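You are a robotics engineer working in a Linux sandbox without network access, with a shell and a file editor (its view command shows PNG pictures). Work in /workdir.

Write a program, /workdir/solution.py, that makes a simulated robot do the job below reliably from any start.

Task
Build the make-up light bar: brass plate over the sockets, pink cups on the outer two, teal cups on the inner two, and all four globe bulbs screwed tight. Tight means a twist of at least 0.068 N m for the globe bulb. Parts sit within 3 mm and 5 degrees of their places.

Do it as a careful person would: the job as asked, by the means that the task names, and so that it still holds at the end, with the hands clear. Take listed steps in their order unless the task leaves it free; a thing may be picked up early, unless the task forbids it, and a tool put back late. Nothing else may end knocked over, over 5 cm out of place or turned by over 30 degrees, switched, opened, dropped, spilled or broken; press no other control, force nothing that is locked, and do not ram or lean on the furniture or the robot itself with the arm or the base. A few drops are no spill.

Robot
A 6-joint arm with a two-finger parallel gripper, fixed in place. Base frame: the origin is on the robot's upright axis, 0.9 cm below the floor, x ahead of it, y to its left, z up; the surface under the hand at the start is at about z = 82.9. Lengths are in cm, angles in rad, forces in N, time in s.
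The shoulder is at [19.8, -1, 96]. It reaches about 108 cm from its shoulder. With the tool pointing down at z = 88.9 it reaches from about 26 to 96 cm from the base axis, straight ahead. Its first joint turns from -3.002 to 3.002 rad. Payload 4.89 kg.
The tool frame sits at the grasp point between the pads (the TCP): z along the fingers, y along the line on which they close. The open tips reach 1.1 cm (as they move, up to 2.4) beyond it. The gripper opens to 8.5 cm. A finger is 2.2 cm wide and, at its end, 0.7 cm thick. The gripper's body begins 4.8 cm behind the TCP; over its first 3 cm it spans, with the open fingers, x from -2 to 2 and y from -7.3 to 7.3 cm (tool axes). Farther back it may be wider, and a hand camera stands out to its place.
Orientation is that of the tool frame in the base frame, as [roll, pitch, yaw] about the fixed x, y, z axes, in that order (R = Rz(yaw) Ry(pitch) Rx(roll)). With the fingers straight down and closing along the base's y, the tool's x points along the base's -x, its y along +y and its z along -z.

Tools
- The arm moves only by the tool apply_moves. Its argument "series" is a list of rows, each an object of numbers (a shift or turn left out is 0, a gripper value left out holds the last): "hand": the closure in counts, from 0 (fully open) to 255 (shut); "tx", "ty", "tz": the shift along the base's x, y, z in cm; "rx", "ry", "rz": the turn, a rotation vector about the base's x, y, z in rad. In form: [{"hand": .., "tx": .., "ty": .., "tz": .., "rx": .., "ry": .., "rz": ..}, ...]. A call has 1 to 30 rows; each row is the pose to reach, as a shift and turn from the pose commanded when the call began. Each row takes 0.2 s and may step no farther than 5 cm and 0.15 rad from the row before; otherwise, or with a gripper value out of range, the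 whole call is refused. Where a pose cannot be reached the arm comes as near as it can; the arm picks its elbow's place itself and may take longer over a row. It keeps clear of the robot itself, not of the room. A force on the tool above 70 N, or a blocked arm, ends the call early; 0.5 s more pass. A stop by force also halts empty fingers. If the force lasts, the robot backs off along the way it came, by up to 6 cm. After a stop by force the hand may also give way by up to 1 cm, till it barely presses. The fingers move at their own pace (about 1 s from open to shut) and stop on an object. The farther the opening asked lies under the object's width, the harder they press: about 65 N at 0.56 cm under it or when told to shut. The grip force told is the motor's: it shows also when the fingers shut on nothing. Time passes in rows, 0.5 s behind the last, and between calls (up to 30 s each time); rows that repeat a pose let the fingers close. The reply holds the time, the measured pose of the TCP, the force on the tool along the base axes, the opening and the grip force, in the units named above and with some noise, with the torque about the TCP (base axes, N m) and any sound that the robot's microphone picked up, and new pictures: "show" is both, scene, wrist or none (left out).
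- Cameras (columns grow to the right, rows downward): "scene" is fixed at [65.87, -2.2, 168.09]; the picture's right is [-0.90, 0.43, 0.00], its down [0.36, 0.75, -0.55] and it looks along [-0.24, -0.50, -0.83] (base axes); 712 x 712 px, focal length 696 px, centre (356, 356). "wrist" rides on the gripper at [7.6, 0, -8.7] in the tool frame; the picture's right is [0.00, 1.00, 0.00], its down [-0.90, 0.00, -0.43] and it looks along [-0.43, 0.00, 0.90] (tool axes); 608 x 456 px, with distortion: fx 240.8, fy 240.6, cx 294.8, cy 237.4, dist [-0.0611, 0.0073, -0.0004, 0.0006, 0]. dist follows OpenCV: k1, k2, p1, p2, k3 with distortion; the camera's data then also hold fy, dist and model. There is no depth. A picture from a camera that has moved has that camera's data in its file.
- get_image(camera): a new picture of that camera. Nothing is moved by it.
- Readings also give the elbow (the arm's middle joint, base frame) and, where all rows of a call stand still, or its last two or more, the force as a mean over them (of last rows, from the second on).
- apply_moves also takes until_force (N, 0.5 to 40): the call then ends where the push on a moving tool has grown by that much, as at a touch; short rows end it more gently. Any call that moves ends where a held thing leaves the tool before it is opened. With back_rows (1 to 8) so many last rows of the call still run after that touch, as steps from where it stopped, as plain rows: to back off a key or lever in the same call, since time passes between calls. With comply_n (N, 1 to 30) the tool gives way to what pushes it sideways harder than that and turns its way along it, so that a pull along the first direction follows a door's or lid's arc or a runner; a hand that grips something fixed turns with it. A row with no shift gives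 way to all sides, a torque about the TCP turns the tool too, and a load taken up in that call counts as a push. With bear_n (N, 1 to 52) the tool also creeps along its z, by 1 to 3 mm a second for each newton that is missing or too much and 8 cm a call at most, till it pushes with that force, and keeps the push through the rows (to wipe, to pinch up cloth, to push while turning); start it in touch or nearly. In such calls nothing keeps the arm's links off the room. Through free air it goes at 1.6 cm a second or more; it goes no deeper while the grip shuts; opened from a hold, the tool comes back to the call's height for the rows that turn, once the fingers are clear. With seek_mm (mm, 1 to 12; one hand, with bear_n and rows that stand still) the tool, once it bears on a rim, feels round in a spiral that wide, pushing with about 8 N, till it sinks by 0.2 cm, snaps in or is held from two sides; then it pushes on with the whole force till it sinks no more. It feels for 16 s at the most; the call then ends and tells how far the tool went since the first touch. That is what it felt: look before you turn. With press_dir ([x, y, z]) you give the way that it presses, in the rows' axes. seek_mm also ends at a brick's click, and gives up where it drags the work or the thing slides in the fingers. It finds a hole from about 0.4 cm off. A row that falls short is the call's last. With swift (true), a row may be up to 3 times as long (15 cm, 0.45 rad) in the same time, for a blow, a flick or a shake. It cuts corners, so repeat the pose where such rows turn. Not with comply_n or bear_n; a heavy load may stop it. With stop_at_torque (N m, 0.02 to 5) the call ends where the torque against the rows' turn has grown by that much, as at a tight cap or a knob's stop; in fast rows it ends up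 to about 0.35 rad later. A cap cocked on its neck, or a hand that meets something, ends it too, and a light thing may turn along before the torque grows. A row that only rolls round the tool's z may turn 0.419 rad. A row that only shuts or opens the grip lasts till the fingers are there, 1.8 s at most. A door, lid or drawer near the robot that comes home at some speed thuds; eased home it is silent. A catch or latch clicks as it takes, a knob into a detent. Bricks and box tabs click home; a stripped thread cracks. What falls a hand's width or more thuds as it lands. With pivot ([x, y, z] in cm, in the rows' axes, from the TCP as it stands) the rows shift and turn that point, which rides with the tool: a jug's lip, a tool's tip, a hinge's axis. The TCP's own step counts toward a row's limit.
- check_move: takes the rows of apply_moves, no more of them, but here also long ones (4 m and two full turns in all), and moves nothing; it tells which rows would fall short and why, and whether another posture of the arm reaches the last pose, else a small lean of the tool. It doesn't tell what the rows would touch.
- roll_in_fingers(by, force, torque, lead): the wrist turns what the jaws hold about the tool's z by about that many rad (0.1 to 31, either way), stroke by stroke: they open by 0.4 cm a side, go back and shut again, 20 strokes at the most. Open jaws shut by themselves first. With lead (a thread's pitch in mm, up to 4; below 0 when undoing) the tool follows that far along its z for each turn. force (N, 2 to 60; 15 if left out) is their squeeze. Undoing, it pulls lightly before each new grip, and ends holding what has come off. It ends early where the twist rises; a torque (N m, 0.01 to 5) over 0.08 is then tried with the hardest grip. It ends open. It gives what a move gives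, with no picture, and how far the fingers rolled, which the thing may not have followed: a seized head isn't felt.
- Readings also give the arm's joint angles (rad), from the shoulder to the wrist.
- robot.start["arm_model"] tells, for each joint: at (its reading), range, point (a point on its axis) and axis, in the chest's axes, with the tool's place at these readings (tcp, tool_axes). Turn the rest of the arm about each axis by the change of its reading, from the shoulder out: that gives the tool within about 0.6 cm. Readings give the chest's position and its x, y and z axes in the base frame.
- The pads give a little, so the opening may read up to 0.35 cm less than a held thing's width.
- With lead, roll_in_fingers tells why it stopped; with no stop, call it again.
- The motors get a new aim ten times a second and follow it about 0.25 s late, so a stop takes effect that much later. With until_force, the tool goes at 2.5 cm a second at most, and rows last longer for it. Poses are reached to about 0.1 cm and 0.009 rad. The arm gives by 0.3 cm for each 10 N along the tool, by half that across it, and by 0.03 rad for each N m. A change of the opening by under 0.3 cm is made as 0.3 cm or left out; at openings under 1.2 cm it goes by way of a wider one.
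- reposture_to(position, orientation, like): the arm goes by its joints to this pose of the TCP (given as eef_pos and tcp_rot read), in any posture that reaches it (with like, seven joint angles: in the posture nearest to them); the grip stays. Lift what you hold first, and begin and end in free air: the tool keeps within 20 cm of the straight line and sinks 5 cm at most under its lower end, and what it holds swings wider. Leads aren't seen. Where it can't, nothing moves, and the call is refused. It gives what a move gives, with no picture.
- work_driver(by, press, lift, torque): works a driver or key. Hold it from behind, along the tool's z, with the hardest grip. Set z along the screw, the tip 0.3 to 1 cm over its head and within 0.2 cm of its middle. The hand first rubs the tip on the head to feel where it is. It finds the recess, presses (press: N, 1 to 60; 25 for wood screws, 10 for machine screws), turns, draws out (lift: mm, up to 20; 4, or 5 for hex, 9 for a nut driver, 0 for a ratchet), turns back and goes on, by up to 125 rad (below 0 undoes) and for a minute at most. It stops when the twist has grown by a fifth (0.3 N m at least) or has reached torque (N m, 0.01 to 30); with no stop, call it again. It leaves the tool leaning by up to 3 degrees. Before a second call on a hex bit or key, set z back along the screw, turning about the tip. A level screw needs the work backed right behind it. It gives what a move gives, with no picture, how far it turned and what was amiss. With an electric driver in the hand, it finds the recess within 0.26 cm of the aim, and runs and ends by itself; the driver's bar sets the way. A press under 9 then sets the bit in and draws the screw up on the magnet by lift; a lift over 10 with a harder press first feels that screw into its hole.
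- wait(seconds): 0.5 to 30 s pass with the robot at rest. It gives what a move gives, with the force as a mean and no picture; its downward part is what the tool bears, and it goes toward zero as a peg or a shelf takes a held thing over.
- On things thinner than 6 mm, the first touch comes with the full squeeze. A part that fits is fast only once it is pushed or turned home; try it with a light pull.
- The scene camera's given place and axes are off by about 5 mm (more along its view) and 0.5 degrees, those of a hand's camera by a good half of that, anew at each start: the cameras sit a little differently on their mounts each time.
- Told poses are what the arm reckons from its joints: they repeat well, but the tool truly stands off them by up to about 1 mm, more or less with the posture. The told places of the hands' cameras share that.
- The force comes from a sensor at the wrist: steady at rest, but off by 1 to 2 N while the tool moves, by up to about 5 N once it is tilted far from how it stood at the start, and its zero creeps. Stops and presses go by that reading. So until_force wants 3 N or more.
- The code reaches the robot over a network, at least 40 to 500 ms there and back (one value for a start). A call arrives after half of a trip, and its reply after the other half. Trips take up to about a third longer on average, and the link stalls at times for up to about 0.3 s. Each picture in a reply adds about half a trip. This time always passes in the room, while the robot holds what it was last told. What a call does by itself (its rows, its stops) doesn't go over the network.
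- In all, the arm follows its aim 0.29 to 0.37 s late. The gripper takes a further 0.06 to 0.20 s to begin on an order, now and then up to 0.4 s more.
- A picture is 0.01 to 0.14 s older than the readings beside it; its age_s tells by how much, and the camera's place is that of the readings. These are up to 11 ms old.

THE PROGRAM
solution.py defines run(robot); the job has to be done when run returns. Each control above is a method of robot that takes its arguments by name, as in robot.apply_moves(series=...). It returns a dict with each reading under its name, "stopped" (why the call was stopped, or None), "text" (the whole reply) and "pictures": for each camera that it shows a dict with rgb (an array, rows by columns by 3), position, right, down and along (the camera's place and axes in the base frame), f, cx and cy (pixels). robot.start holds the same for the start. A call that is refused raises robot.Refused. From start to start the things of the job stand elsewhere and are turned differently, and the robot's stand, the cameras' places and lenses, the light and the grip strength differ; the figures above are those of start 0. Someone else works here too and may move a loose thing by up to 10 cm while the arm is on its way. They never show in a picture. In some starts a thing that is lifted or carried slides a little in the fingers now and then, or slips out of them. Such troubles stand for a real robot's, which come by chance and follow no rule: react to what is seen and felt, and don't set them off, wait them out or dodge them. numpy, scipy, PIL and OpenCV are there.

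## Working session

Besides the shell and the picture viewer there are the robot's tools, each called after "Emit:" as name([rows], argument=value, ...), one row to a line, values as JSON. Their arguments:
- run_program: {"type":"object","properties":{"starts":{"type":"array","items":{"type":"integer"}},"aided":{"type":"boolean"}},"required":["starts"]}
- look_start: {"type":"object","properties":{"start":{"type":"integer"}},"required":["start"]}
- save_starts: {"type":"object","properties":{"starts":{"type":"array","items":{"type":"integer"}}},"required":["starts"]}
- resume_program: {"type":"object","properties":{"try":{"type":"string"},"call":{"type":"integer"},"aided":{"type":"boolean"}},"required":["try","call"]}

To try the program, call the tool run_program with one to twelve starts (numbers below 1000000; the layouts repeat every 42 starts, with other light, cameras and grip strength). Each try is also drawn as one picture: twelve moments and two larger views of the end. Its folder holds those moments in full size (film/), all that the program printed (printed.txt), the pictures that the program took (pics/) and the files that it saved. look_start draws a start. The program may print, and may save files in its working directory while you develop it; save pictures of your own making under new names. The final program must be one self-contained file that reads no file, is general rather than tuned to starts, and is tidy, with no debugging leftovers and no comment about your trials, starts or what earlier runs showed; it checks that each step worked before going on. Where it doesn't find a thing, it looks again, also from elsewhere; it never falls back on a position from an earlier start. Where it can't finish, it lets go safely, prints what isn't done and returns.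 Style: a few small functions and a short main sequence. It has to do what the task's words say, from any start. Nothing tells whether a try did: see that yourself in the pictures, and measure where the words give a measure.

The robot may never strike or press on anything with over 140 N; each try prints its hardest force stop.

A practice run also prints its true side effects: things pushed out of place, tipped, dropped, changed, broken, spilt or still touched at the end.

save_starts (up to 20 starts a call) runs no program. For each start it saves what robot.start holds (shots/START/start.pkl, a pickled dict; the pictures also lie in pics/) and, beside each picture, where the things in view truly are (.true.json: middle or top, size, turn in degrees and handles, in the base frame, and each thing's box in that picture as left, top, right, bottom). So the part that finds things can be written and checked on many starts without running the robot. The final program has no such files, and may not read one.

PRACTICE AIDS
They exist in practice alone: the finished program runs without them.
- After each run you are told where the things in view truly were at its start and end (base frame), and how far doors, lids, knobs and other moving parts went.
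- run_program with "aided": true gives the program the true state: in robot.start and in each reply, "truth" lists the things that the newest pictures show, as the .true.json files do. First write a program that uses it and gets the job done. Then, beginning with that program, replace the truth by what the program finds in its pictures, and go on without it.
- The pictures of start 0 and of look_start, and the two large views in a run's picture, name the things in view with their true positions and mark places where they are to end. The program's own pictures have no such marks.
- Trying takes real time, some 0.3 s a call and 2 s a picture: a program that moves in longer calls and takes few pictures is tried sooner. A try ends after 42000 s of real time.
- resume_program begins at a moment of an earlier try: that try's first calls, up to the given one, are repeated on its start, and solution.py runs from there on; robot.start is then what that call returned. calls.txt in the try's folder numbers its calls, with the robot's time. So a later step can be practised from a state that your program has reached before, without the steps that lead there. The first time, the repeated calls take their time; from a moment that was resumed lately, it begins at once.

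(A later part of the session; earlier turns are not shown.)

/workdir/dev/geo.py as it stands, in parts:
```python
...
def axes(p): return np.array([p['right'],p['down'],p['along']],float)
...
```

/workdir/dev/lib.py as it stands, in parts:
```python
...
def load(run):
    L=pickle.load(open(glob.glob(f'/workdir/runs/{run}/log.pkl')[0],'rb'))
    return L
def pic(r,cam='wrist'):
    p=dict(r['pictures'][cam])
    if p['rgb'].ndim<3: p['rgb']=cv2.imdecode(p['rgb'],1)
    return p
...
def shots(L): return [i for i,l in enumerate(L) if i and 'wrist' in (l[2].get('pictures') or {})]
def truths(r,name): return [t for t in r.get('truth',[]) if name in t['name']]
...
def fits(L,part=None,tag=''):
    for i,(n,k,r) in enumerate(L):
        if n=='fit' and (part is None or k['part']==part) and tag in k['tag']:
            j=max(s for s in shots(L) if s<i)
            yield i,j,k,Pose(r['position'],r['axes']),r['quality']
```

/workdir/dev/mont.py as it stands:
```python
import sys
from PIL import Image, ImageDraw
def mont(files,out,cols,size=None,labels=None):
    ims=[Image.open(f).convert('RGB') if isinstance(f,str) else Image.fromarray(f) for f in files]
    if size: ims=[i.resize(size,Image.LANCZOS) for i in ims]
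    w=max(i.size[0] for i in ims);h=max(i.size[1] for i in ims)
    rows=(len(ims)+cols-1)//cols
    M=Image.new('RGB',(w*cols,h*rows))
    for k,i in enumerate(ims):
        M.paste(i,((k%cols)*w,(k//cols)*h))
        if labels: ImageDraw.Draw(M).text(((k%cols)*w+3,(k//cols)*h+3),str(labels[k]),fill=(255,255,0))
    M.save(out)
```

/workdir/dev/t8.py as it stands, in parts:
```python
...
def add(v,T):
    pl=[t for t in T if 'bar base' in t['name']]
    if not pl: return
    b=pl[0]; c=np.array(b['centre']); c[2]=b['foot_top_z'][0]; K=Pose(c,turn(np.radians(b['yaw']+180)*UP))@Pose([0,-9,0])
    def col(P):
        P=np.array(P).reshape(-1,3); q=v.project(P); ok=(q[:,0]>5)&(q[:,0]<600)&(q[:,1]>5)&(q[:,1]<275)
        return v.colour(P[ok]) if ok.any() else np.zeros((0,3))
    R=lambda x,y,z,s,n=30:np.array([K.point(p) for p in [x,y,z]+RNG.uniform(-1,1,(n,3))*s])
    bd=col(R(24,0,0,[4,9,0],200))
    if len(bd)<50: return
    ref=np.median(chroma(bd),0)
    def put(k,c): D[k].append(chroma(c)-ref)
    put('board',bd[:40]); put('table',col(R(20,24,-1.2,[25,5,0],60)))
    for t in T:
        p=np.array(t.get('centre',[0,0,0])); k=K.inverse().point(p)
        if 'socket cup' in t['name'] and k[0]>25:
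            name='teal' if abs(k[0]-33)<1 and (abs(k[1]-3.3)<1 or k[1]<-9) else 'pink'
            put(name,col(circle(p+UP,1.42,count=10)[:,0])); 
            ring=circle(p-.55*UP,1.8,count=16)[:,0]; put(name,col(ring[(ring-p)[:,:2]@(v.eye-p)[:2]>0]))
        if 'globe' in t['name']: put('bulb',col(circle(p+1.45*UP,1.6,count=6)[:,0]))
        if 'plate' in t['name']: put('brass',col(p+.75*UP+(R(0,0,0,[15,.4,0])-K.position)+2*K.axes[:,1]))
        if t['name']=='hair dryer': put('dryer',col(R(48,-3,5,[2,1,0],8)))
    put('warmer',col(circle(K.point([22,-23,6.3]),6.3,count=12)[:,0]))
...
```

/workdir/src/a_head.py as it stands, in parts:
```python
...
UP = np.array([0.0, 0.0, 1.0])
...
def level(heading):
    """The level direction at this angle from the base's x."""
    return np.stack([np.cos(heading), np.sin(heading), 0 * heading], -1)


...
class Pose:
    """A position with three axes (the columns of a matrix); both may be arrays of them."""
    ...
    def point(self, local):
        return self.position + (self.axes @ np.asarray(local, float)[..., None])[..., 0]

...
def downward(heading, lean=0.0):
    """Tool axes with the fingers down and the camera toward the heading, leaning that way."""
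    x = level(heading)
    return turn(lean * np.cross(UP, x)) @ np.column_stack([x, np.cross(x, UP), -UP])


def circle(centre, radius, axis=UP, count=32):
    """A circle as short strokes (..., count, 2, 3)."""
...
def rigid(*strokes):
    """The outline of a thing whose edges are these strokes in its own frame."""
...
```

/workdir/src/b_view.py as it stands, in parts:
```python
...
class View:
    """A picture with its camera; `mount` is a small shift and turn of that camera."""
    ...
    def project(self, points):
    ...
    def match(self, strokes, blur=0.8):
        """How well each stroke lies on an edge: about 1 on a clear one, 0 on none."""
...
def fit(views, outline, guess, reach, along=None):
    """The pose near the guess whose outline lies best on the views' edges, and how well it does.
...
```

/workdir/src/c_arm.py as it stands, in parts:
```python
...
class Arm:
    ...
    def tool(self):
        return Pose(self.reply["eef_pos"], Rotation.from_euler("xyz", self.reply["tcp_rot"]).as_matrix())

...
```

View /workdir/dev/m1.png

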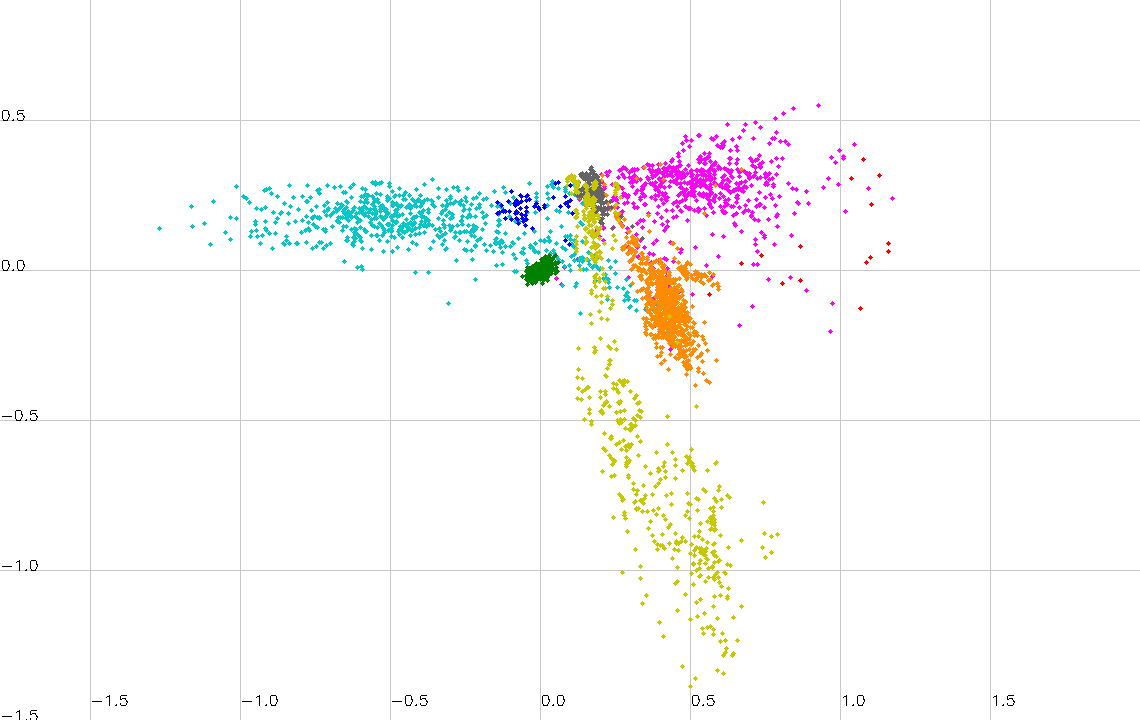

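```bash
cd /workdir/dev; cat >> lib.py <<'E'
MOUNT={'014_start1':[0.112,0.255,-0.138,-0.003,-0.003,0.001],'015_start2':[-0.345,0.036,-0.465,0,-0.004,0],'015_start3':[-0.055,0.111,0.077,0.003,-0.002,0],'015_start5':[-0.188,0.162,-0.32,0.005,-0.001,0.003],'015_start6':[0.398,-0.279,0.243,-0.002,-0.005,0.004],'015_start8':[0.123,-0.038,-0.26,0.003,0,0.001]}
E
cat > t9.py <<'E'
from lib import *
# score of a circle (radius, depth) about upright cups, summed over the two inspection views
acc=0; R=np.arange(1.0,2.4,.025); Zs=np.arange(-2.4,.4,.05); accS=0;Rs=np.arange(.4,1.4,.02); Z2=np.arange(-.8,.5,.04)
for run,m in MOUNT.items():
    L=load(run); S=shots(L)
    for i,j,k,pose,q in fits(L,'cup','inspect'):
        V=[View(pic(L[s][2]),np.array(m)) for s in (S[S.index(j)-1],j)]
        t=min(truths(L[j][2],'socket cup'),key=lambda t:np.linalg.norm(np.array(t['centre'])-pose.position))
        if t['tilt']>2: continue
        o=rigid(circle(0*UP,1.2),circle(0*UP,1.65))
        p,q=fit(V,o,Pose(np.array(t['centre'])+UP),(.3,.3,.4,0,0,0))
        print(run,(p.position-t['centre']).round(2),round(q,2),end=' | ')
        C=p.position+Zs[:,None,None]*UP+0*R[None,:,None]
        acc=acc+sum(v.match(circle(C,R[None,:,None]+0*C[...,:1],np.broadcast_to(UP,C.shape),48)).mean(-1) for v in V)
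im=cv2.resize((acc/acc.max()*255).astype(np.uint8)[::-1],None,fx=8,fy=8,interpolation=cv2.INTER_NEAREST)
top=(acc>=cv2.dilate(acc,np.ones((5,5))))&(acc>.2*acc.max())
print(); print([(Zs[a].round(2),R[b].round(3),(acc[a,b]/acc.max()).round(2)) for a,b in zip(*np.nonzero(top))])
E
python t9.py
cat > t10.py <<'E'
from lib import *
P=dict(f=240.8,fy=240.6,cx=294.8,cy=237.4,dist=np.array([-.0611,.0073,0,0,0]))
def cam(tool):
    A=np.array([[0,1,0],[-.9,0,-.43],[-.43,0,.9]]); A/=np.linalg.norm(A,axis=1)[:,None]; A=A@tool.axes.T
    return {**P,'position':tool.point([7.6,0,-8.7]),'right':A[0],'down':A[1],'along':A[2]}
def test(views):
    J=[];G=[]
    for n,(side,lean,x,d) in enumerate(views):
        ax=downward(side*np.pi/2,lean); tool=Pose(np.array([x,0,0])-ax@(3,0,d),ax); c=cam(tool)
        for k in range(4):
            def f(p): return View({**c,'position':c['position']+p[11:]},p[:6]).project(p[6:9]+(k-1.5)*p[10]*level(p[9])).astype(float)
            p=np.r_[np.zeros(10),8.5,0,0,0]; u=f(p)
            if 30<u[0]<578 and 25<u[1]<270:
                j=np.array([(f(p+d)-f(p-d))/2e-2 for d in 1e-2*np.eye(14)]).T
                g=np.zeros((2,3*len(views))); g[:,3*n:3*n+3]=j[:,11:]; J.append(j[:,:11]); G.append(g)
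    J=np.vstack(J);G=np.vstack(G); H=J.T@J/.09+np.diag([1/.09]*3+[1/.006**2]*3+[0]*5); K=np.linalg.solve(H,J.T/.09)
    C=K@(.2**2*np.eye(len(J))+.015**2*G@G.T)@K.T; A=np.eye(11)-K@J; C=C+A@np.diag([.09]*3+[.006**2]*3+[0]*5)@A.T
    print(len(J)//2,np.sqrt(np.diag(C)).round(4))
test([(1,0,0,14),(0,0,0,11),(.5,.4,0,11),(1,.45,0,11),(1,-.4,0,12),(1.5,-.3,0,11),(2,.3,0,11),(2,-.1,0,11)])
test([(1,0,0,20),(1,0,-8,8),(0,0,-4,10),(1,.45,8,10),(1,-.4,0,12),(2,.3,4,10),(2,-.1,-6,8)])
test([(1,0,0,20),(0,0,-6,9),(1,.45,-8,8),(1,-.4,8,9),(2,.3,6,9),(2,-.2,-6,9)])
test([(1,0,0,20),(1,-.4,8,8),(0,0,4,8),(1,.5,-8,8),(2,.3,-6,8),(2,-.2,6,9)])
E
python t10.py
```

```text
014_start1 [-0.11 -0.02  1.15] 1.34 | 014_start1 [-0.11 -0.01  1.28] 1.36 | 015_start2 [0.01 0.04 1.05] 1.4 | 015_start2 [0.02 0.01 1.03] 1.4 | 015_start2 [-0.04  0.13  1.16] 1.42 | 015_start2 [-0.04  0.01  1.05] 1.35 | 015_start3 [-0.04  0.04  0.99] 1.39 | 015_start3 [-0.06  0.06  1.  ] 1.37 | 015_start5 [-0.05  0.08  1.1 ] 1.45 | 015_start5 [0.01 0.08 1.05] 1.42 | 015_start5 [-0.    0.05  1.03] 1.39 | 015_start5 [-0.04  0.06  0.97] 1.34 | 015_start6 [-0.05  0.07  1.08] 1.32 | 015_start6 [-0.03  0.12  1.22] 1.35 | 015_start6 [-0.02  0.02  1.08] 1.26 | 015_start6 [-0.06  0.02  0.99] 1.28 | 015_start8 [-0.01  0.19  1.23] 1.34 | 015_start8 [-0.02  0.11  1.15] 1.27 | 015_start8 [0.04 0.2  1.11] 1.26 | 
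[(np.float64(-1.95), np.float64(1.325), np.float32(0.42)), (np.float64(-1.7), np.float64(2.175), np.float32(0.56)), (np.float64(-1.2), np.float64(1.0), np.float32(0.54)), (np.float64(-1.1), np.float64(1.675), np.float32(0.46)), (np.float64(-0.6), np.float64(1.475), np.float32(0.58)), (np.float64(-0.0), np.float64(1.2), np.float32(1.0)), (np.float64(-0.0), np.float64(1.7), np.float32(0.97))]
25 [0.034 0.061 0.177 0.002 0.002 0.003 0.009 0.008 0.023 0.003 0.074]
23 [0.019 0.04  0.031 0.002 0.001 0.001 0.009 0.009 0.029 0.001 0.011]
18 [0.019 0.038 0.032 0.002 0.001 0.001 0.01  0.009 0.036 0.002 0.011]
17 [0.025 0.038 0.042 0.002 0.001 0.001 0.009 0.009 0.034 0.002 0.011]
```

```bash
cd /workdir; ls; ls src dev; cat src/a_head.py src/b_view.py
```

```text
__pycache__
dev
pics
runs
shots
solution.py
src
start0
dev:
ba0.py
ba1.py
base.py
e1.py
e2.py
e3.py
e4.py
e5.py
e6.py
e7.py
e8.py
geo.py
harness.py
lib.py
m1.png
m2.png
mk.sh
mkdev.sh
mont.py
moved.py
t1.py
t10.py
t2.py
t3.py
t4.py
t5.py
t6.py
t7.py
t8.py
t9.py
truth.py

src:
a_head.py
b_view.py
c_arm.py
d_task.py
"""Builds the make-up light bar: brass plate, pink and teal cups, four bulbs screwed tight.

Lengths are in cm, angles in rad. A pose is a position and a 3 x 3 matrix of axes.
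"""
import cv2
import numpy as np
from scipy.optimize import least_squares
from scipy.spatial.transform import Rotation

UP = np.array([0.0, 0.0, 1.0])
RNG = np.random.default_rng(0)

# The kit's nominal measures; heights count from the top of its board.
TABLE_Z, BOARD_SIZE, BOARD_THICK = 82.9, (55.0, 25.0), 1.2
PITCH, SOCKET_TOP, SOCKET_RADII = 8.5, 4.55, (0.65, 1.15)
PLATE_SIZE, PLATE_THICK, PLATE_SEAT, HOLE_RADIUS = (34.0, 5.6), 1.5, 2.5, 1.24
CUP_HEIGHT, CUP_RADII, SKIRT_RADIUS = 2.0, (1.2, 1.65), 2.1
GLOBE_RADIUS, STEM, GLOBE_IN_HOLDER, LEAD = 2.5, 5.4, 5.8, 0.254


class Trouble(Exception):
    """A step did not work out."""


# ---------------------------------------------------------------- geometry

def unit(v):
    return v / np.linalg.norm(v, axis=-1, keepdims=True)


def level(heading):
    """The level direction at this angle from the base's x."""
    return np.stack([np.cos(heading), np.sin(heading), 0 * heading], -1)


def bearing(v):
    return np.arctan2(v[1], v[0])


def turn(rotation_vector):
    return Rotation.from_rotvec(rotation_vector).as_matrix()


def wrap(angle):
    return (angle + np.pi) % (2 * np.pi) - np.pi


class Pose:
    """A position with three axes (the columns of a matrix); both may be arrays of them."""

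    def __init__(self, position, axes=np.eye(3)):
        self.position, self.axes = np.asarray(position, float), axes

    def __matmul__(self, other):
        return Pose(self.point(other.position), self.axes @ other.axes)

    def __add__(self, shift):
        return Pose(self.position + shift, self.axes)

    def point(self, local):
        return self.position + (self.axes @ np.asarray(local, float)[..., None])[..., 0]

    def inverse(self):
        return Pose(-self.axes.T @ self.position, self.axes.T)

    def tilt(self):
        return np.arccos(min(abs(self.axes[2, 2]), 1.0))


def downward(heading, lean=0.0):
    """Tool axes with the fingers down and the camera toward the heading, leaning that way."""
    x = level(heading)
    return turn(lean * np.cross(UP, x)) @ np.column_stack([x, np.cross(x, UP), -UP])


def circle(centre, radius, axis=UP, count=32):
    """A circle as short strokes (..., count, 2, 3)."""
    u = unit(np.cross(axis, [0.6, 0.8, 0.0]))
    v = np.cross(axis, u)
    angle = (np.arange(count)[:, None] * 2 * np.pi / count + [-0.01, 0.01])[..., None]
    centre, u, v = (a[..., None, None, :] for a in (centre, radius * u, radius * v))
    return centre + u * np.cos(angle) + v * np.sin(angle)


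def rigid(*strokes):
    """The outline of a thing whose edges are these strokes in its own frame."""
    strokes = np.concatenate(strokes)

    def outline(pose, eye):
        points = strokes.reshape(-1, 3) @ np.swapaxes(pose.axes, -1, -2) + pose.position[..., None, :]
        return points.reshape(points.shape[:-2] + strokes.shape)
    return outline


def line(start, end, count):
    return np.linspace(start, end, count)[:, None] + np.outer([-0.01, 0.01], unit(np.subtract(end, start)))


def globe_outline(pose, eye):
    ray = pose.position - eye
    shrink = 1 - GLOBE_RADIUS ** 2 / (ray * ray).sum(-1, keepdims=True)
    return circle(eye + ray * shrink, GLOBE_RADIUS * np.sqrt(shrink), unit(ray), 64)


ROW = np.outer(np.arange(4) - 1.5, [PITCH, 0, 0])
socket_outline = rigid(*(circle(0 * UP, r) for r in SOCKET_RADII))
cup_outline = rigid(*(circle(0 * UP, r) for r in CUP_RADII), circle(-CUP_HEIGHT * UP, SKIRT_RADIUS, count=16))
plate_outline = rigid(*(circle(hole, HOLE_RADIUS) for hole in ROW),
                      *(line([-16, y, 0], [16, y, 0], 24) for y in (-PLATE_SIZE[1] / 2, PLATE_SIZE[1] / 2)))


# ---------------------------------------------------------------- pictures

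class View:
    """A picture with its camera; `mount` is a small shift and turn of that camera."""

    def __init__(self, picture, mount=np.zeros(6)):
        self.picture = picture
        told = np.array([picture[k] for k in ("right", "down", "along")], float)
        self.eye = picture["position"] + mount[:3] @ told
        self.axes = turn(mount[3:]) @ told
        self.edge_fields = {}

    def project(self, points):
        p = self.picture
        local = ((points - self.eye) @ self.axes.T).astype(np.float32)
        depth = np.maximum(local[..., 2], 0.1)
        x, y = local[..., 0] / depth, local[..., 1] / depth
        k1, k2, p1, p2 = map(float, p.get("dist", np.zeros(5))[:4])
        r = np.minimum(x * x + y * y, 4)
        gain = 1 + r * (k1 + r * k2)
        return np.stack([p["cx"] + p["f"] * (x * gain + 2 * p1 * x * y + p2 * (r + 2 * x * x)),
                         p["cy"] + p.get("fy", p["f"]) * (y * gain + p1 * (r + 2 * y * y) + 2 * p2 * x * y)], -1)

    @staticmethod
    def read(layer, pixels):
        """The layer's values at these pixels; zero outside the picture."""
        grid = pixels.reshape(len(pixels), -1, 2).astype(np.float32)
        values = cv2.remap(layer, grid, None, cv2.INTER_LINEAR)
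        return values.reshape(pixels.shape[:-1] + layer.shape[2:])

    def colour(self, points):
        return self.read(self.picture["rgb"].astype(np.float32) / 255, self.project(points))

    def edges(self, blur):
        """Edge strength against its surroundings, as a vector at twice the gradient's angle."""
        if blur not in self.edge_fields:
            image = cv2.GaussianBlur(self.picture["rgb"].astype(np.float32), (0, 0), blur)
            gy, gx = np.gradient(image, axis=(0, 1))
            energy = (gx * gx + gy * gy).sum(-1) + 1e-6
            around = cv2.GaussianBlur(energy, (0, 0), 2.5 * blur) + (4 / blur) ** 2
            field = np.dstack([(gx * gx - gy * gy).sum(-1), (2 * gx * gy).sum(-1)])
            self.edge_fields[blur] = field / np.sqrt(energy * around)[..., None]
        return self.edge_fields[blur]

    def match(self, strokes, blur=0.8):
        """How well each stroke lies on an edge: about 1 on a clear one, 0 on none."""
        ends = self.project(strokes)
        edge = self.read(self.edges(blur), ends.mean(-2))
        dx, dy = np.moveaxis(ends[..., 1, :] - ends[..., 0, :], -1, 0)
        along = edge[..., 0] * (dy * dy - dx * dx) - edge[..., 1] * 2 * dx * dy
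        return np.maximum(along / (dx * dx + dy * dy + 1e-9), 0)


def hue_within(rgb, low, high, saturation):
    hsv = cv2.cvtColor(rgb.reshape(-1, 1, 3).astype(np.float32), cv2.COLOR_RGB2HSV).reshape(rgb.shape)
    return ((hsv[..., 0] - low) % 360 < (high - low) % 360) & (hsv[..., 1] > saturation) & (hsv[..., 2] > 0.1)


def plane_grid(centre, reach, step):
    """Points (rows along y, columns along x) of a level square round the centre."""
    x, y = np.meshgrid(*[np.arange(-reach, reach + step / 2, step)] * 2)
    return centre + np.dstack([x, y, 0 * x])


def find_board(view):
    """The middle of the green board and the heading of its length, or None."""
    grid = plane_grid(np.array([20.0, 0.0, TABLE_Z]), 130, 1.0)
    green = hue_within(view.colour(grid), 60, 160, 0.12).astype(np.float32)
    patch = plane_grid(np.zeros(3), 38, 1.0)
    best = (0.25, None, None)
    for heading in np.radians(np.arange(0, 180, 2)):
        beyond = np.maximum(abs(patch @ level(heading)) - BOARD_SIZE[0] / 2,
                            abs(patch @ level(heading + np.pi / 2)) - BOARD_SIZE[1] / 2)
        inside, border, around = beyond < 0, (beyond > -3) & (beyond < 0), (beyond > 0) & (beyond < 4)
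        kernel = (inside / inside.sum() + border / border.sum()) / 2 - around / around.sum()
        score = cv2.filter2D(green, -1, kernel, borderType=cv2.BORDER_CONSTANT)
        if score.max() > best[0]:
            best = (score.max(), grid.reshape(-1, 3)[score.argmax()], heading)
    return best[1:]


def fit(views, outline, guess, reach, along=None):
    """The pose near the guess whose outline lies best on the views' edges, and how well it does.

    reach: how far to search, as shifts along and turns about the axes `along` (the guess's own).
    """
    along = guess.axes if along is None else along

    def posed(change):
        return Pose(guess.position + change[..., :3] @ along.T, turn(change[..., 3:] @ along.T) @ guess.axes)

    reach = np.array(reach, float)
    pool = reach * RNG.uniform(-1, 1, (3000, 6)) * RNG.uniform(0.3, 1, (3000, 1)) ** 0.5
    for blur in [2.5] * 3 + [1.5] * 4 + [0.9] * 9:
        poses = posed(pool)
        score = np.mean([view.match(outline(poses, view.eye), blur).mean(-1) for view in views], 0)
        best = pool[np.argsort(-score)[:30]]
        a, b, c = best[RNG.integers(30, size=(3, 400))]
        children = a + (b - c) * RNG.uniform(0, 1, (400, 1)) + reach * RNG.normal(0, 0.01 * blur, (400, 6))
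        pool = np.vstack([best, np.clip(children, -reach, reach)])
    return posed(best[:8].mean(0)), score.max()


def peaks(score, grid, floor):
    """The places of the score's local maxima, best first."""
    top = (score >= cv2.dilate(score, np.ones((11, 11)))) & (score > floor)
    return grid[top][np.argsort(-score[top])][:40]


def row_among(points):
    """Four of the points that stand in a line at the sockets' pitch, or None."""
    for i, end in enumerate(points):
        for start in points[:i]:
            row = np.linspace(start, end, 4)
            gaps = np.linalg.norm(row[:, None] - points, axis=-1).min(1)
            if abs(np.linalg.norm(end - start) / (3 * PITCH) - 1) < 0.09 and gaps.max() < 0.4:
                return row
    return None


def bores(view, centre, reach):
    """Places near the centre, at its height, that show a dark bore in a white ring."""
    grid = plane_grid(centre, reach, 0.1)
    blue = view.colour(grid)[..., 2].copy()
    ring = cv2.circle(np.zeros((19, 19), np.uint8), (9, 9), 9, 1)
    return peaks(cv2.erode(blue, ring) - cv2.blur(blue, (7, 7)), grid, 0.08)


def see_socket(view, guess, reach):
    """The middle of the socket's top near the guess, taken at the guess's height, or None."""
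    for spot in bores(view, guess, reach + 1)[:1]:
        pose, quality = fit([view], socket_outline, Pose(spot), (0.25, 0.25, 0, 0, 0, 0))
        if quality > 0.35:
            return pose.position
    return None
```

```bash
cd /workdir; cat src/c_arm.py src/d_task.py
```

```text
# ---------------------------------------------------------------- the arm

class Arm:
    """Moves the tool to absolute poses and keeps track of the pose last commanded."""

    def __init__(self, robot):
        self.robot, self.reply = robot, robot.start
        self.foot = np.add(robot.start["chest position"], robot.start["arm_model"]["point"][0])
        self.aim = self.tool
        self.mount = np.zeros(6)

    @property
    def tool(self):
        return Pose(self.reply["eef_pos"], Rotation.from_euler("xyz", self.reply["tcp_rot"]).as_matrix())

    def facing(self, point):
        """The heading from the point to the robot; the wrist's range lies round it."""
        return bearing(self.foot - point)

    def way_to(self, pose):
        return np.r_[pose.position - self.aim.position, Rotation.from_matrix(pose.axes @ self.aim.axes.T).as_rotvec()]

    def send(self, way, count, opening=None, rest=0, **options):
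        """Go the way (a shift and a turn) in so many rows; tells whether it was stopped."""
        rows = [as_row(way * min(i / count, 1), opening) for i in range(1, count + rest + 1)]
        start = self.aim
        self.reply = self.robot.apply_moves(series=rows, **options)
        stopped = bool(self.reply["stopped"])
        if stopped:
            scaled = way * [1, 1, 1, 10, 10, 10] * [1, 1, 1, 10, 10, 10]
            went = self.way_to(self.tool)
            went[3:] += np.round((way[5] / 2 - went[5]) / (2 * np.pi)) * 2 * np.pi * UP
            way = way * (went @ scaled) / max(way @ scaled, 1e-9)
        self.aim = Pose(start.position + way[:3], turn(way[3:]) @ start.axes)
        if "bear_n" in options or np.linalg.norm(self.aim.position - self.tool.position) > 0.3:
            self.aim = self.tool
        return stopped

    def move(self, pose, opening=None, step=4.0, **options):
        """Go straight to the pose, turning the way round that the wrist allows."""
        before, after = (self.facing(p.position) for p in (self.aim, pose))
        swing = (wrap(after - before) + wrap(bearing(pose.axes[:, 0]) - after)
                 - wrap(bearing(self.aim.axes[:, 0]) - before))
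        if abs(swing) > 2.8:
            self.move(Pose((self.aim.position + pose.position) / 2, turn(swing / 2 * UP) @ self.aim.axes), opening)
        way = self.way_to(pose)
        count = np.ceil(max(np.linalg.norm(way[:3]) / step, np.linalg.norm(way[3:]) / 0.14, 1))
        stopped = self.send(way, int(min(count, 28)), opening, **options)
        if "until_force" not in options and np.linalg.norm(pose.position - self.tool.position) > 0.5:
            raise Trouble(self.reply["stopped"] or "the hand did not get where it was sent")
        return stopped

    def feel_to(self, pose, force=5.0):
        """Go gently toward the pose; tells whether something was touched on the way."""
        return self.move(pose, step=0.3, until_force=force)

    def grip(self, opening):
        self.send(np.zeros(6), 1, opening, rest=2)
        return self.reply["width"]

    def look(self, pose=None, opening=None):
        """The hand camera's view from the pose, once the arm is still."""
        self.move(pose or self.aim, opening, rest=2, show="wrist")
        return View(self.reply["pictures"]["wrist"], self.mount)

    def reaches(self, pose):
        spare = 2 * level(self.facing(pose.position))
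        return "would fall short" not in self.robot.check_move(series=[as_row(self.way_to(pose + -spare))])

    def stand_off(self, point, offset, heading, lean=0.0):
        """A tool pose that has the point at this offset; it leans more where the point is too far."""
        for more in (0, 0.2, 0.35, 0.5, 0.6):
            axes = downward(heading, lean + more)
            pose = Pose(point - axes @ offset, axes)
            if self.reaches(pose):
                return pose
        raise Trouble("out of reach")


def as_row(way, opening=None):
    row = dict(zip(("tx", "ty", "tz", "rx", "ry", "rz"), map(float, way)))
    if opening is not None:
        row["hand"] = float(np.clip(255 * (1 - opening / 8.51), 0, 255))
    return row


# ---------------------------------------------------------------- the job

class Part:
    def __init__(self, name, outline, width, opening, squeeze, depth, hover, reach):
        self.__dict__.update(locals())


PLATE = Part("plate", plate_outline, 5.6, 6.9, 5.1, 0.9, 8.5, (1.0, 1.0, 0.6, 0.02, 0.02, 0.06))
CUP = Part("cup", cup_outline, 3.3, 4.8, 2.9, 1.45, 6.5, (1.3, 1.3, 1.3, 0.65, 0.65, 0))
BULB = Part("bulb", globe_outline, 5.0, 6.3, 4.7, 0.5, 7.0, (1.3, 1.3, 1.0, 0, 0, 0))


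def find_sockets(arm):
    middle, heading = find_board(View(arm.robot.start["pictures"]["scene"]))
    heading += np.pi * (np.cos(heading + np.pi / 2 - arm.facing(middle)) < 0)
    board = Pose(middle, turn(heading * UP))
    view = arm.look(arm.stand_off(board.point([-9, 3, 0]), (3, 0, 24), heading + np.pi / 2))
    row = row_among(bores(view, board.point([-9, 3, SOCKET_TOP + 0.3]), 25))
    return row if (row[3] - row[0]) @ level(heading) > 0 else row[::-1]


def calibrate(arm, row):
    """Look at the sockets from many sides; gives their row and corrects the hand camera's place."""
    middle, along = row.mean(0), bearing(row[3] - row[0])
    sightings = []
    for side, lean, distance in ((1, 0, 14), (0, 0, 11), (0.5, 0.4, 11), (1, 0.45, 11), (1, -0.4, 12),
                                 (1.5, -0.3, 11), (2, 0.3, 11), (2, -0.1, 11)):
        axes = downward(along + side * np.pi / 2, lean)
        pose = Pose(middle - axes @ (3, 0, distance), axes)
        if not arm.reaches(pose):
            continue
        view = arm.look(pose)
        for k, guess in enumerate(row):
            column, line = view.project(guess)
            top = see_socket(view, guess, 1.5) if 30 < column < 578 and 25 < line < 270 else None
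            if top is not None:
                sightings.append((view.picture, k, view.project(top)))

    def tops(p):
        return p[6:9] + np.outer(np.arange(4) - 1.5, p[10] * level(p[9]))

    def misses(p):
        seen = [View(picture, p[:6]).project(tops(p)[k]) - pixel for picture, k, pixel in sightings]
        return np.r_[np.ravel(seen) / 0.3, p[:3] / 0.3, p[3:6] / 0.006]

    result = least_squares(misses, np.r_[np.zeros(6), middle, along, PITCH], loss="soft_l1", diff_step=None,
                           jac=lambda p: np.array([(misses(p + d) - misses(p - d)) / 2e-3 for d in 1e-3 * np.eye(11)]).T)
    arm.mount = result.x[:6]
    note("calib", len(sightings), result.x, np.median(abs(result.fun)) * .3, np.max(abs(result.fun[:-6])) * .3)
    return Pose(result.x[6:9], turn(result.x[9] * UP)), tops(result.x)


def inspect(arm, part, guess, heading, spot=np.zeros(3)):
    point = guess.point(spot)
    views = [arm.look(arm.stand_off(point, offset, heading), part.opening)
             for offset in ((4, -4, part.hover + 3), (0, 0, part.hover))]
    pose, quality = fit(views, part.outline, guess, part.reach)
    return checked(arm, part, pose, quality, 'inspect')


def pick(arm, part, pose, heading, spot=np.zeros(3), rise=6.0):
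    lean = 0.0
    if pose.tilt() > 0.12:
        toward = bearing(pose.axes[:, 2])
        flip = np.cos(toward - heading) < 0
        heading, lean = toward + np.pi * flip, pose.tilt() * (-1 if flip else 1)
    elif part is not PLATE:
        pose = Pose(pose.position)
    point = pose.point(spot)
    hover = arm.stand_off(point, (0, 0, part.hover), heading, lean)
    slant = np.arccos(min(1, -hover.axes[:, 2] @ pose.axes[:, 2]))
    grip = Pose(point - hover.axes @ (0, 0, part.depth), hover.axes)
    if part is CUP:
        side = unit(np.cross(hover.axes[:, 1], pose.axes[:, 2]))
        grip = grip + (0.55 * np.sin(slant) * pose.axes[:, 2] - 0 * side)
    arm.move(hover, part.opening)
    arm.move(Pose(grip.point([0, 0, -3]), grip.axes))
    if arm.feel_to(grip, 6):
        note('touched on the way down', arm.reply['contact_force'], arm.tool.position - grip.position)
    width = arm.grip(part.squeeze)
    held = arm.tool.inverse() @ pose
    note('grip', part.name, width, arm.reply['gripper_force'], 'slant', slant, held.position, arm.reply['contact_force'])
    held.position[1] = 0
    in_hand(arm, part, held, arm.look(), 'shut')
    arm.move(arm.aim + 2 * UP, step=0.7)
    held = in_hand(arm, part, held, arm.look(arm.aim + (rise - 2) * UP), 'lifted')
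    return held


def in_hand(arm, part, held, view, tag=''):
    if abs(arm.reply["width"] - part.width + 0.1) > 0.25:
        note('LOST', part.name, arm.reply['width'], arm.reply['text'][-200:])
        raise Trouble("lost")
    reach = (1.0, 0.15, 1.0, 0.02, 0.3, 0.02) if part is not BULB else (1.0, 0.15, 1.0, 0, 0, 0)
    pose, quality = fit([view], part.outline, arm.tool @ held, reach, arm.tool.axes)
    now = arm.tool.inverse() @ pose
    checked(arm, part, pose, quality, f'hand {tag} d={(now.position - held.position).round(2)} r={Rotation.from_matrix(now.axes @ held.axes.T).as_rotvec().round(3)}')
    return held if np.linalg.norm(now.position - held.position) < 0.15 else now


def upright(pose):
    x = pose.axes[:, 0]
    return turn(bearing(x) * UP)


def seat(arm, part, held, target, clearance):
    arm.move((target + clearance * UP) @ held.inverse())
    held = in_hand(arm, part, held, arm.look(), 'hover')
    arm.move((target + clearance * UP) @ held.inverse())
    for attempt in range(2):
        arm.feel_to((target + -0.4 * UP) @ held.inverse())
        miss = (arm.tool @ held).position - target.position
        note('seat', part.name, miss, arm.reply['contact_force'], arm.reply['torque'])
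        if miss[2] < 0.2:
            return
        arm.send(np.zeros(6), 4, bear_n=8, seek_mm=5, press_dir=[0, 0, -1])
        note('seek', arm.reply['text'][-250:], (arm.tool @ held).position - target.position)
        target = Pose(np.r_[(arm.tool @ held).position[:2], target.position[2]], target.axes)
    raise Trouble("not seated")


def let_go(arm, part, rise=6.0):
    arm.grip(part.opening)
    arm.move(Pose(arm.aim.point([0, 0, -rise]), arm.aim.axes), step=2)
    return arm.look()


def over_socket(arm, part, held, socket, height, clearance):
    now = arm.tool @ held
    axes = upright(now)
    back = -6 * level(bearing(arm.aim.axes[:, 0]))
    view = arm.look(Pose(np.r_[(socket + back)[:2], max(now.position[2], socket[2] + clearance + height)], axes) @ held.inverse())
    held = in_hand(arm, part, held, view, 'carried')
    top = see_socket(view, socket, 1.0)
    note('socket', top - socket)
    seat(arm, part, held, Pose(top + height * UP, axes), clearance)
    return top


def screw(arm, socket):
    facing = arm.facing(socket)
    z = arm.tool.position[2]
    turned = 0.0

    def twist(angle, rate, limit):
        nonlocal turned
        before = arm.aim
        stopped = arm.send(np.r_[0, 0, -LEAD * angle / 2 / np.pi, 0, 0, -angle], int(np.ceil(angle / rate)), stop_at_torque=limit)
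        went = -wrap(bearing(arm.aim.axes[:, 0]) - bearing(before.axes[:, 0]) + angle / 2) + angle / 2
        turned += went
        note('twist', round(turned, 3), stopped, arm.reply['torque'], arm.reply['contact_force'])
        return stopped

    def regrip():
        arm.grip(6.0)
        position = np.r_[socket[:2], arm.aim.position[2]]
        back = 2.0 - wrap(bearing(arm.aim.axes[:, 0]) - facing)
        arm.send(np.r_[0, 0, 0, 0, 0, back], int(np.ceil(back / 0.4)))
        arm.move(Pose(position, downward(facing + 2.0)))
        arm.grip(BULB.squeeze)

    if k_short():
        return
    for stroke in range(4):
        regrip()
        twist(4.05, 0.2, 0.08)
    regrip()
    twist(1.4, 0.14, 0.06)
    while turned < 20.2 and not twist(min(1.0, 20.21 - turned), 0.04, 0.035):
        pass
    for _ in range(8):
        twist(0.15, 0.005, 0.08)
        if arm.reply['torque'][2] > 0.11:
            break


def job(arm):
    bar, sockets = calibrate(arm, find_sockets(arm))
    along = bearing(bar.axes[:, 0])
    floor = bar.position[2] - SOCKET_TOP
    across = along + np.pi / 2

    def survey(x, y, heading):
        return arm.look(arm.stand_off(bar.point([x, y, -SOCKET_TOP]), (3, 0, 24), heading))

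    def tries(n, f):
        for i in range(n):
            try:
                return f(i)
            except Trouble as t:
                note('TROUBLE', t)
                arm.send(np.zeros(6), 1, show='both')
                if abs(arm.reply['gripper_force']) > 5 and str(t) != 'lost':
                    raise
                arm.move(arm.aim + (floor + 18 - arm.aim.position[2]) * UP)
                arm.send(np.zeros(6), 1, 7, show='both')
                note('TRUTH', [(t['name'][:9], (bar.inverse().point(t['centre']) + [0, 9, SOCKET_TOP]).round(1).tolist(), t['tilt']) for t in newest_truth() if t['name'][:4] in ('bras', 'flut', 'glob')])
        return False

    def plate(i):
        survey(0, -7, across)
        spot = np.array([-2.8, 0, 0])
        pose = inspect(arm, PLATE, candidate(arm, 'plate', bar.position, along), along + np.pi, spot)
        held = pick(arm, PLATE, pose, bearing(pose.axes[:, 0]) + np.pi, spot, 5.6)
        target = bar + (PLATE_SEAT - SOCKET_TOP) * UP
        arm.move((target + 4.6 * UP) @ held.inverse(), step=2)
        seat(arm, PLATE, held, target, 2.6)
        let_go(arm, PLATE)
        return True

    def cup(i):
        arm.move(arm.aim + (floor + 14 - arm.aim.position[2]) * UP)
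        where = bar.point([32 - 14 * (i > 0), -5, 0])
        survey(32 - 14 * (i > 0), -5, arm.facing(where))
        guess = candidate(arm, 'socket cup', bar.point([x, y, -3]), along) if i == 0 else lost_one('socket cup', bar)
        heading = arm.facing(guess.position)
        pose = inspect(arm, CUP, guess, heading)
        held = pick(arm, CUP, pose, heading, rise=floor + 8.3 - pose.position[2])
        sockets[k] = over_socket(arm, CUP, held, sockets[k], -0.05, 2.55)
        let_go(arm, CUP)

    def bulb(i):
        arm.move(arm.aim + (floor + 16 - arm.aim.position[2]) * UP)
        survey(0, -12, across)
        guess = candidate(arm, 'globe', bar.point([-14.8 + 8 * k, -18.2, 0]), along)
        pose = inspect(arm, BULB, guess, across)
        held = pick(arm, BULB, pose, across, rise=5.6)
        sockets[k] = over_socket(arm, BULB, held, sockets[k], STEM - 1.0, 1.5)
        screw(arm, sockets[k])
        checked(arm, BULB, *fit([let_go(arm, BULB, 7)], globe_outline, Pose(sockets[k] + 3.7 * UP), (.5, .5, 1, 0, 0, 0)), 'placed')

    if not tries(2, plate):
        return
    for k, (x, y) in zip((0, 3, 1, 2), ((36, 6), (33, -12.3), (33, -5.7), (33, -18.9))):
        tries(2, cup)
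    for k in range(4):
        tries(1, bulb)
    survey(0, -3, across)
```

```bash
cd /workdir; cat dev/harness.py dev/mkdev.sh dev/lib.py dev/moved.py dev/truth.py dev/mont.py; nproc; free -g
```

```text
import pickle, traceback, time
np.set_printoptions(precision=3, suppress=True, linewidth=200)
LOG = []


class Spy:
    def __init__(self, robot):
        self._r = robot; self.start = robot.start; self.Refused = robot.Refused
        LOG.append(('start', {}, robot.start)); self.n = 0

    def __getattr__(self, name):
        def call(**k):
            r = getattr(self._r, name)(**k)
            q = dict(r)
            q['pictures'] = {c: {**p, 'rgb': cv2.imencode('.png', p['rgb'])[1]} for c, p in (r.get('pictures') or {}).items()}
            LOG.append((name, k, q))
            if r.get('stopped') and 'until_force' not in k and 'stop_at_torque' not in k or 'leave' in str(r.get('stopped')) or 'left' in str(r.get('stopped')):
                note('STOP', r['stopped'])
            if r.get('sound') or 'thud' in r.get('text', '') or 'crack' in r.get('text', ''):
                note('SOUND', r['text'][-200:])
            return r
        return call


def note(*a):
    with open('notes.txt', 'a') as f:
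        print(len(LOG) - 1, next((l[2]['clock'] for l in LOG[::-1] if 'clock' in l[2]), 0), *a, file=f)


def newest_truth():
    return next((l[2]['truth'] for l in LOG[::-1] if l[2].get('truth') and l[2].get('pictures')), [])


def true_pose(name, near):
    T = [t for t in newest_truth() if name in t['name']]
    if not T:
        return None, None
    t = min(T, key=lambda t: np.linalg.norm(np.array(t['centre']) - near))
    up = {'plate': .75, 'socket cup': 1.0, 'globe': 1.45}[name]
    return np.array(t['centre']) + up * UP, t


def candidate(arm, name, near, along):
    p, t = true_pose(name, near)
    yaw = np.radians(t['yaw'] + 180) if name == 'plate' else 0
    return Pose(p + RNG.normal(0, .2, 3), turn(yaw * UP))


SCREWED = []


def k_short():
    SCREWED.append(1)
    return len(SCREWED) != 2


def lost_one(name, bar):
    T = [t for t in newest_truth() if name in t['name']]
    homes = np.array([bar.point([x, y, 0]) for x, y in ((33, -5.7), (33, -12.3), (33, -18.9), (-12.75, 0), (-4.25, 0), (4.25, 0), (12.75, 0))])
    t = max(T, key=lambda t: np.linalg.norm((homes - t['centre'])[:, :2], axis=1).min())
    return Pose(np.array(t['centre']) + UP)


def checked(arm, part, pose, quality, tag):
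    p, t = true_pose({'plate': 'plate', 'cup': 'socket cup', 'bulb': 'globe'}[part.name], pose.position)
    LOG.append(('fit', dict(part=part.name, tag=tag, mount=arm.mount), dict(position=pose.position, axes=pose.axes, quality=quality)))
    note(tag, part.name, 'q', round(float(quality), 2), 'tilt', round(np.degrees(pose.tilt()), 1), 'err', None if p is None else ((pose.position - p).round(2), t['tilt']))
    return pose


def run(robot):
    arm = Arm(Spy(robot))
    try:
        job(arm)
    except Exception:
        note(traceback.format_exc())
        print(traceback.format_exc()[-300:])
        try:
            arm.send(np.zeros(6), 1, show='both')
        except Exception:
            pass
    pickle.dump(LOG, open('log.pkl', 'wb'))
#!/bin/bash
cd /workdir; cat src/a_head.py src/b_view.py src/c_arm.py src/d_task.py dev/harness.py > solution.py; python -m py_compile solution.py
import pickle,glob,time,sys
exec(''.join(open(f'/workdir/src/{f}.py').read() for f in ('a_head','b_view','c_arm')))
from mont import mont
np.set_printoptions(precision=3,suppress=True,linewidth=200)
def load(run):
    L=pickle.load(open(glob.glob(f'/workdir/runs/{run}/log.pkl')[0],'rb'))
    return L
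def pic(r,cam='wrist'):
    p=dict(r['pictures'][cam])
    if p['rgb'].ndim<3: p['rgb']=cv2.imdecode(p['rgb'],1)
    return p
def toolof(r): return Pose(r['eef_pos'],Rotation.from_euler('xyz',r['tcp_rot']).as_matrix())
def shots(L): return [i for i,l in enumerate(L) if i and 'wrist' in (l[2].get('pictures') or {})]
def truths(r,name): return [t for t in r.get('truth',[]) if name in t['name']]
def overlay(v,strokes,centre,r=55,size=330,col=(0,0,255)):
    x,y=v.project(centre).round().astype(int); k=size/(2*r)
    M=np.array([[k,0,-(x-r)*k],[0,k,-(y-r)*k]])
    im=cv2.warpAffine(v.picture['rgb'],M,(size,size),flags=cv2.INTER_CUBIC)
    for q in v.project(strokes).mean(-2).reshape(-1,2):
        cv2.circle(im,tuple(((M@[*q,1])*16).astype(int).tolist()),20,col,-1,cv2.LINE_AA,4)
    return im
def fits(L,part=None,tag=''):
    for i,(n,k,r) in enumerate(L):
        if n=='fit' and (part is None or k['part']==part) and tag in k['tag']:
            j=max(s for s in shots(L) if s<i)
            yield i,j,k,Pose(r['position'],r['axes']),r['quality']
MOUNT={'014_start1':[0.112,0.255,-0.138,-0.003,-0.003,0.001],'015_start2':[-0.345,0.036,-0.465,0,-0.004,0],'015_start3':[-0.055,0.111,0.077,0.003,-0.002,0],'015_start5':[-0.188,0.162,-0.32,0.005,-0.001,0.003],'015_start6':[0.398,-0.279,0.243,-0.002,-0.005,0.004],'015_start8':[0.123,-0.038,-0.26,0.003,0,0.001]}
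from lib import *
for d in sorted(glob.glob(f'/workdir/runs/{sys.argv[1]}')):
    try: L=pickle.load(open(d+'/log.pkl','rb'))
    except Exception: continue
    known=[]; out=[]; tools=[]
    for i,(n,k,r) in enumerate(L):
        if 'eef_pos' in r: tools.append(np.array(r['eef_pos']))
        if not r.get('pictures') or 'truth' not in r: continue
        for t in r['truth']:
            if 'centre' not in t or 'moves' in t: continue
            c=np.array(t['centre']); same=[q for q in known if q[0]==t['name']]
            if not any(np.linalg.norm(q[1]-c)<.6 for q in same):
                many=t['name'][:4] in ('flut','glob')
                if i and (len(same)>=(4 if many else 1)) and np.linalg.norm(c-r['eef_pos'])>6.5 and min(np.linalg.norm(c-p) for p in tools)>4.5: out.append((i,r['clock'],t['name'],t['centre'],t['tilt']))
                known.append((t['name'],c))
    print(d[14:],out)
import json,pickle,glob,os,numpy as np
def starts(): return sorted(int(os.path.basename(p)) for p in glob.glob('/workdir/shots/*'))
def things(i):
    T=[]
    for c in ('scene','wrist'):
        for t in json.load(open(f'/workdir/shots/{i}/pics/000_{c}.true.json'))['things']:
            if not any(u['name']==t['name'] and u['centre']==t['centre'] for u in T): T.append(t)
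    return T
def start(i): return pickle.load(open(f'/workdir/shots/{i}/start.pkl','rb'))
import sys
from PIL import Image, ImageDraw
def mont(files,out,cols,size=None,labels=None):
    ims=[Image.open(f).convert('RGB') if isinstance(f,str) else Image.fromarray(f) for f in files]
    if size: ims=[i.resize(size,Image.LANCZOS) for i in ims]
    w=max(i.size[0] for i in ims);h=max(i.size[1] for i in ims)
    rows=(len(ims)+cols-1)//cols
    M=Image.new('RGB',(w*cols,h*rows))
    for k,i in enumerate(ims):
        M.paste(i,((k%cols)*w,(k//cols)*h))
        if labels: ImageDraw.Draw(M).text(((k%cols)*w+3,(k//cols)*h+3),str(labels[k]),fill=(255,255,0))
    M.save(out)
2
               total        used        free      shared  buff/cache   available
Mem:               3           0           3           0           0           3
Swap:              0           0           0
```

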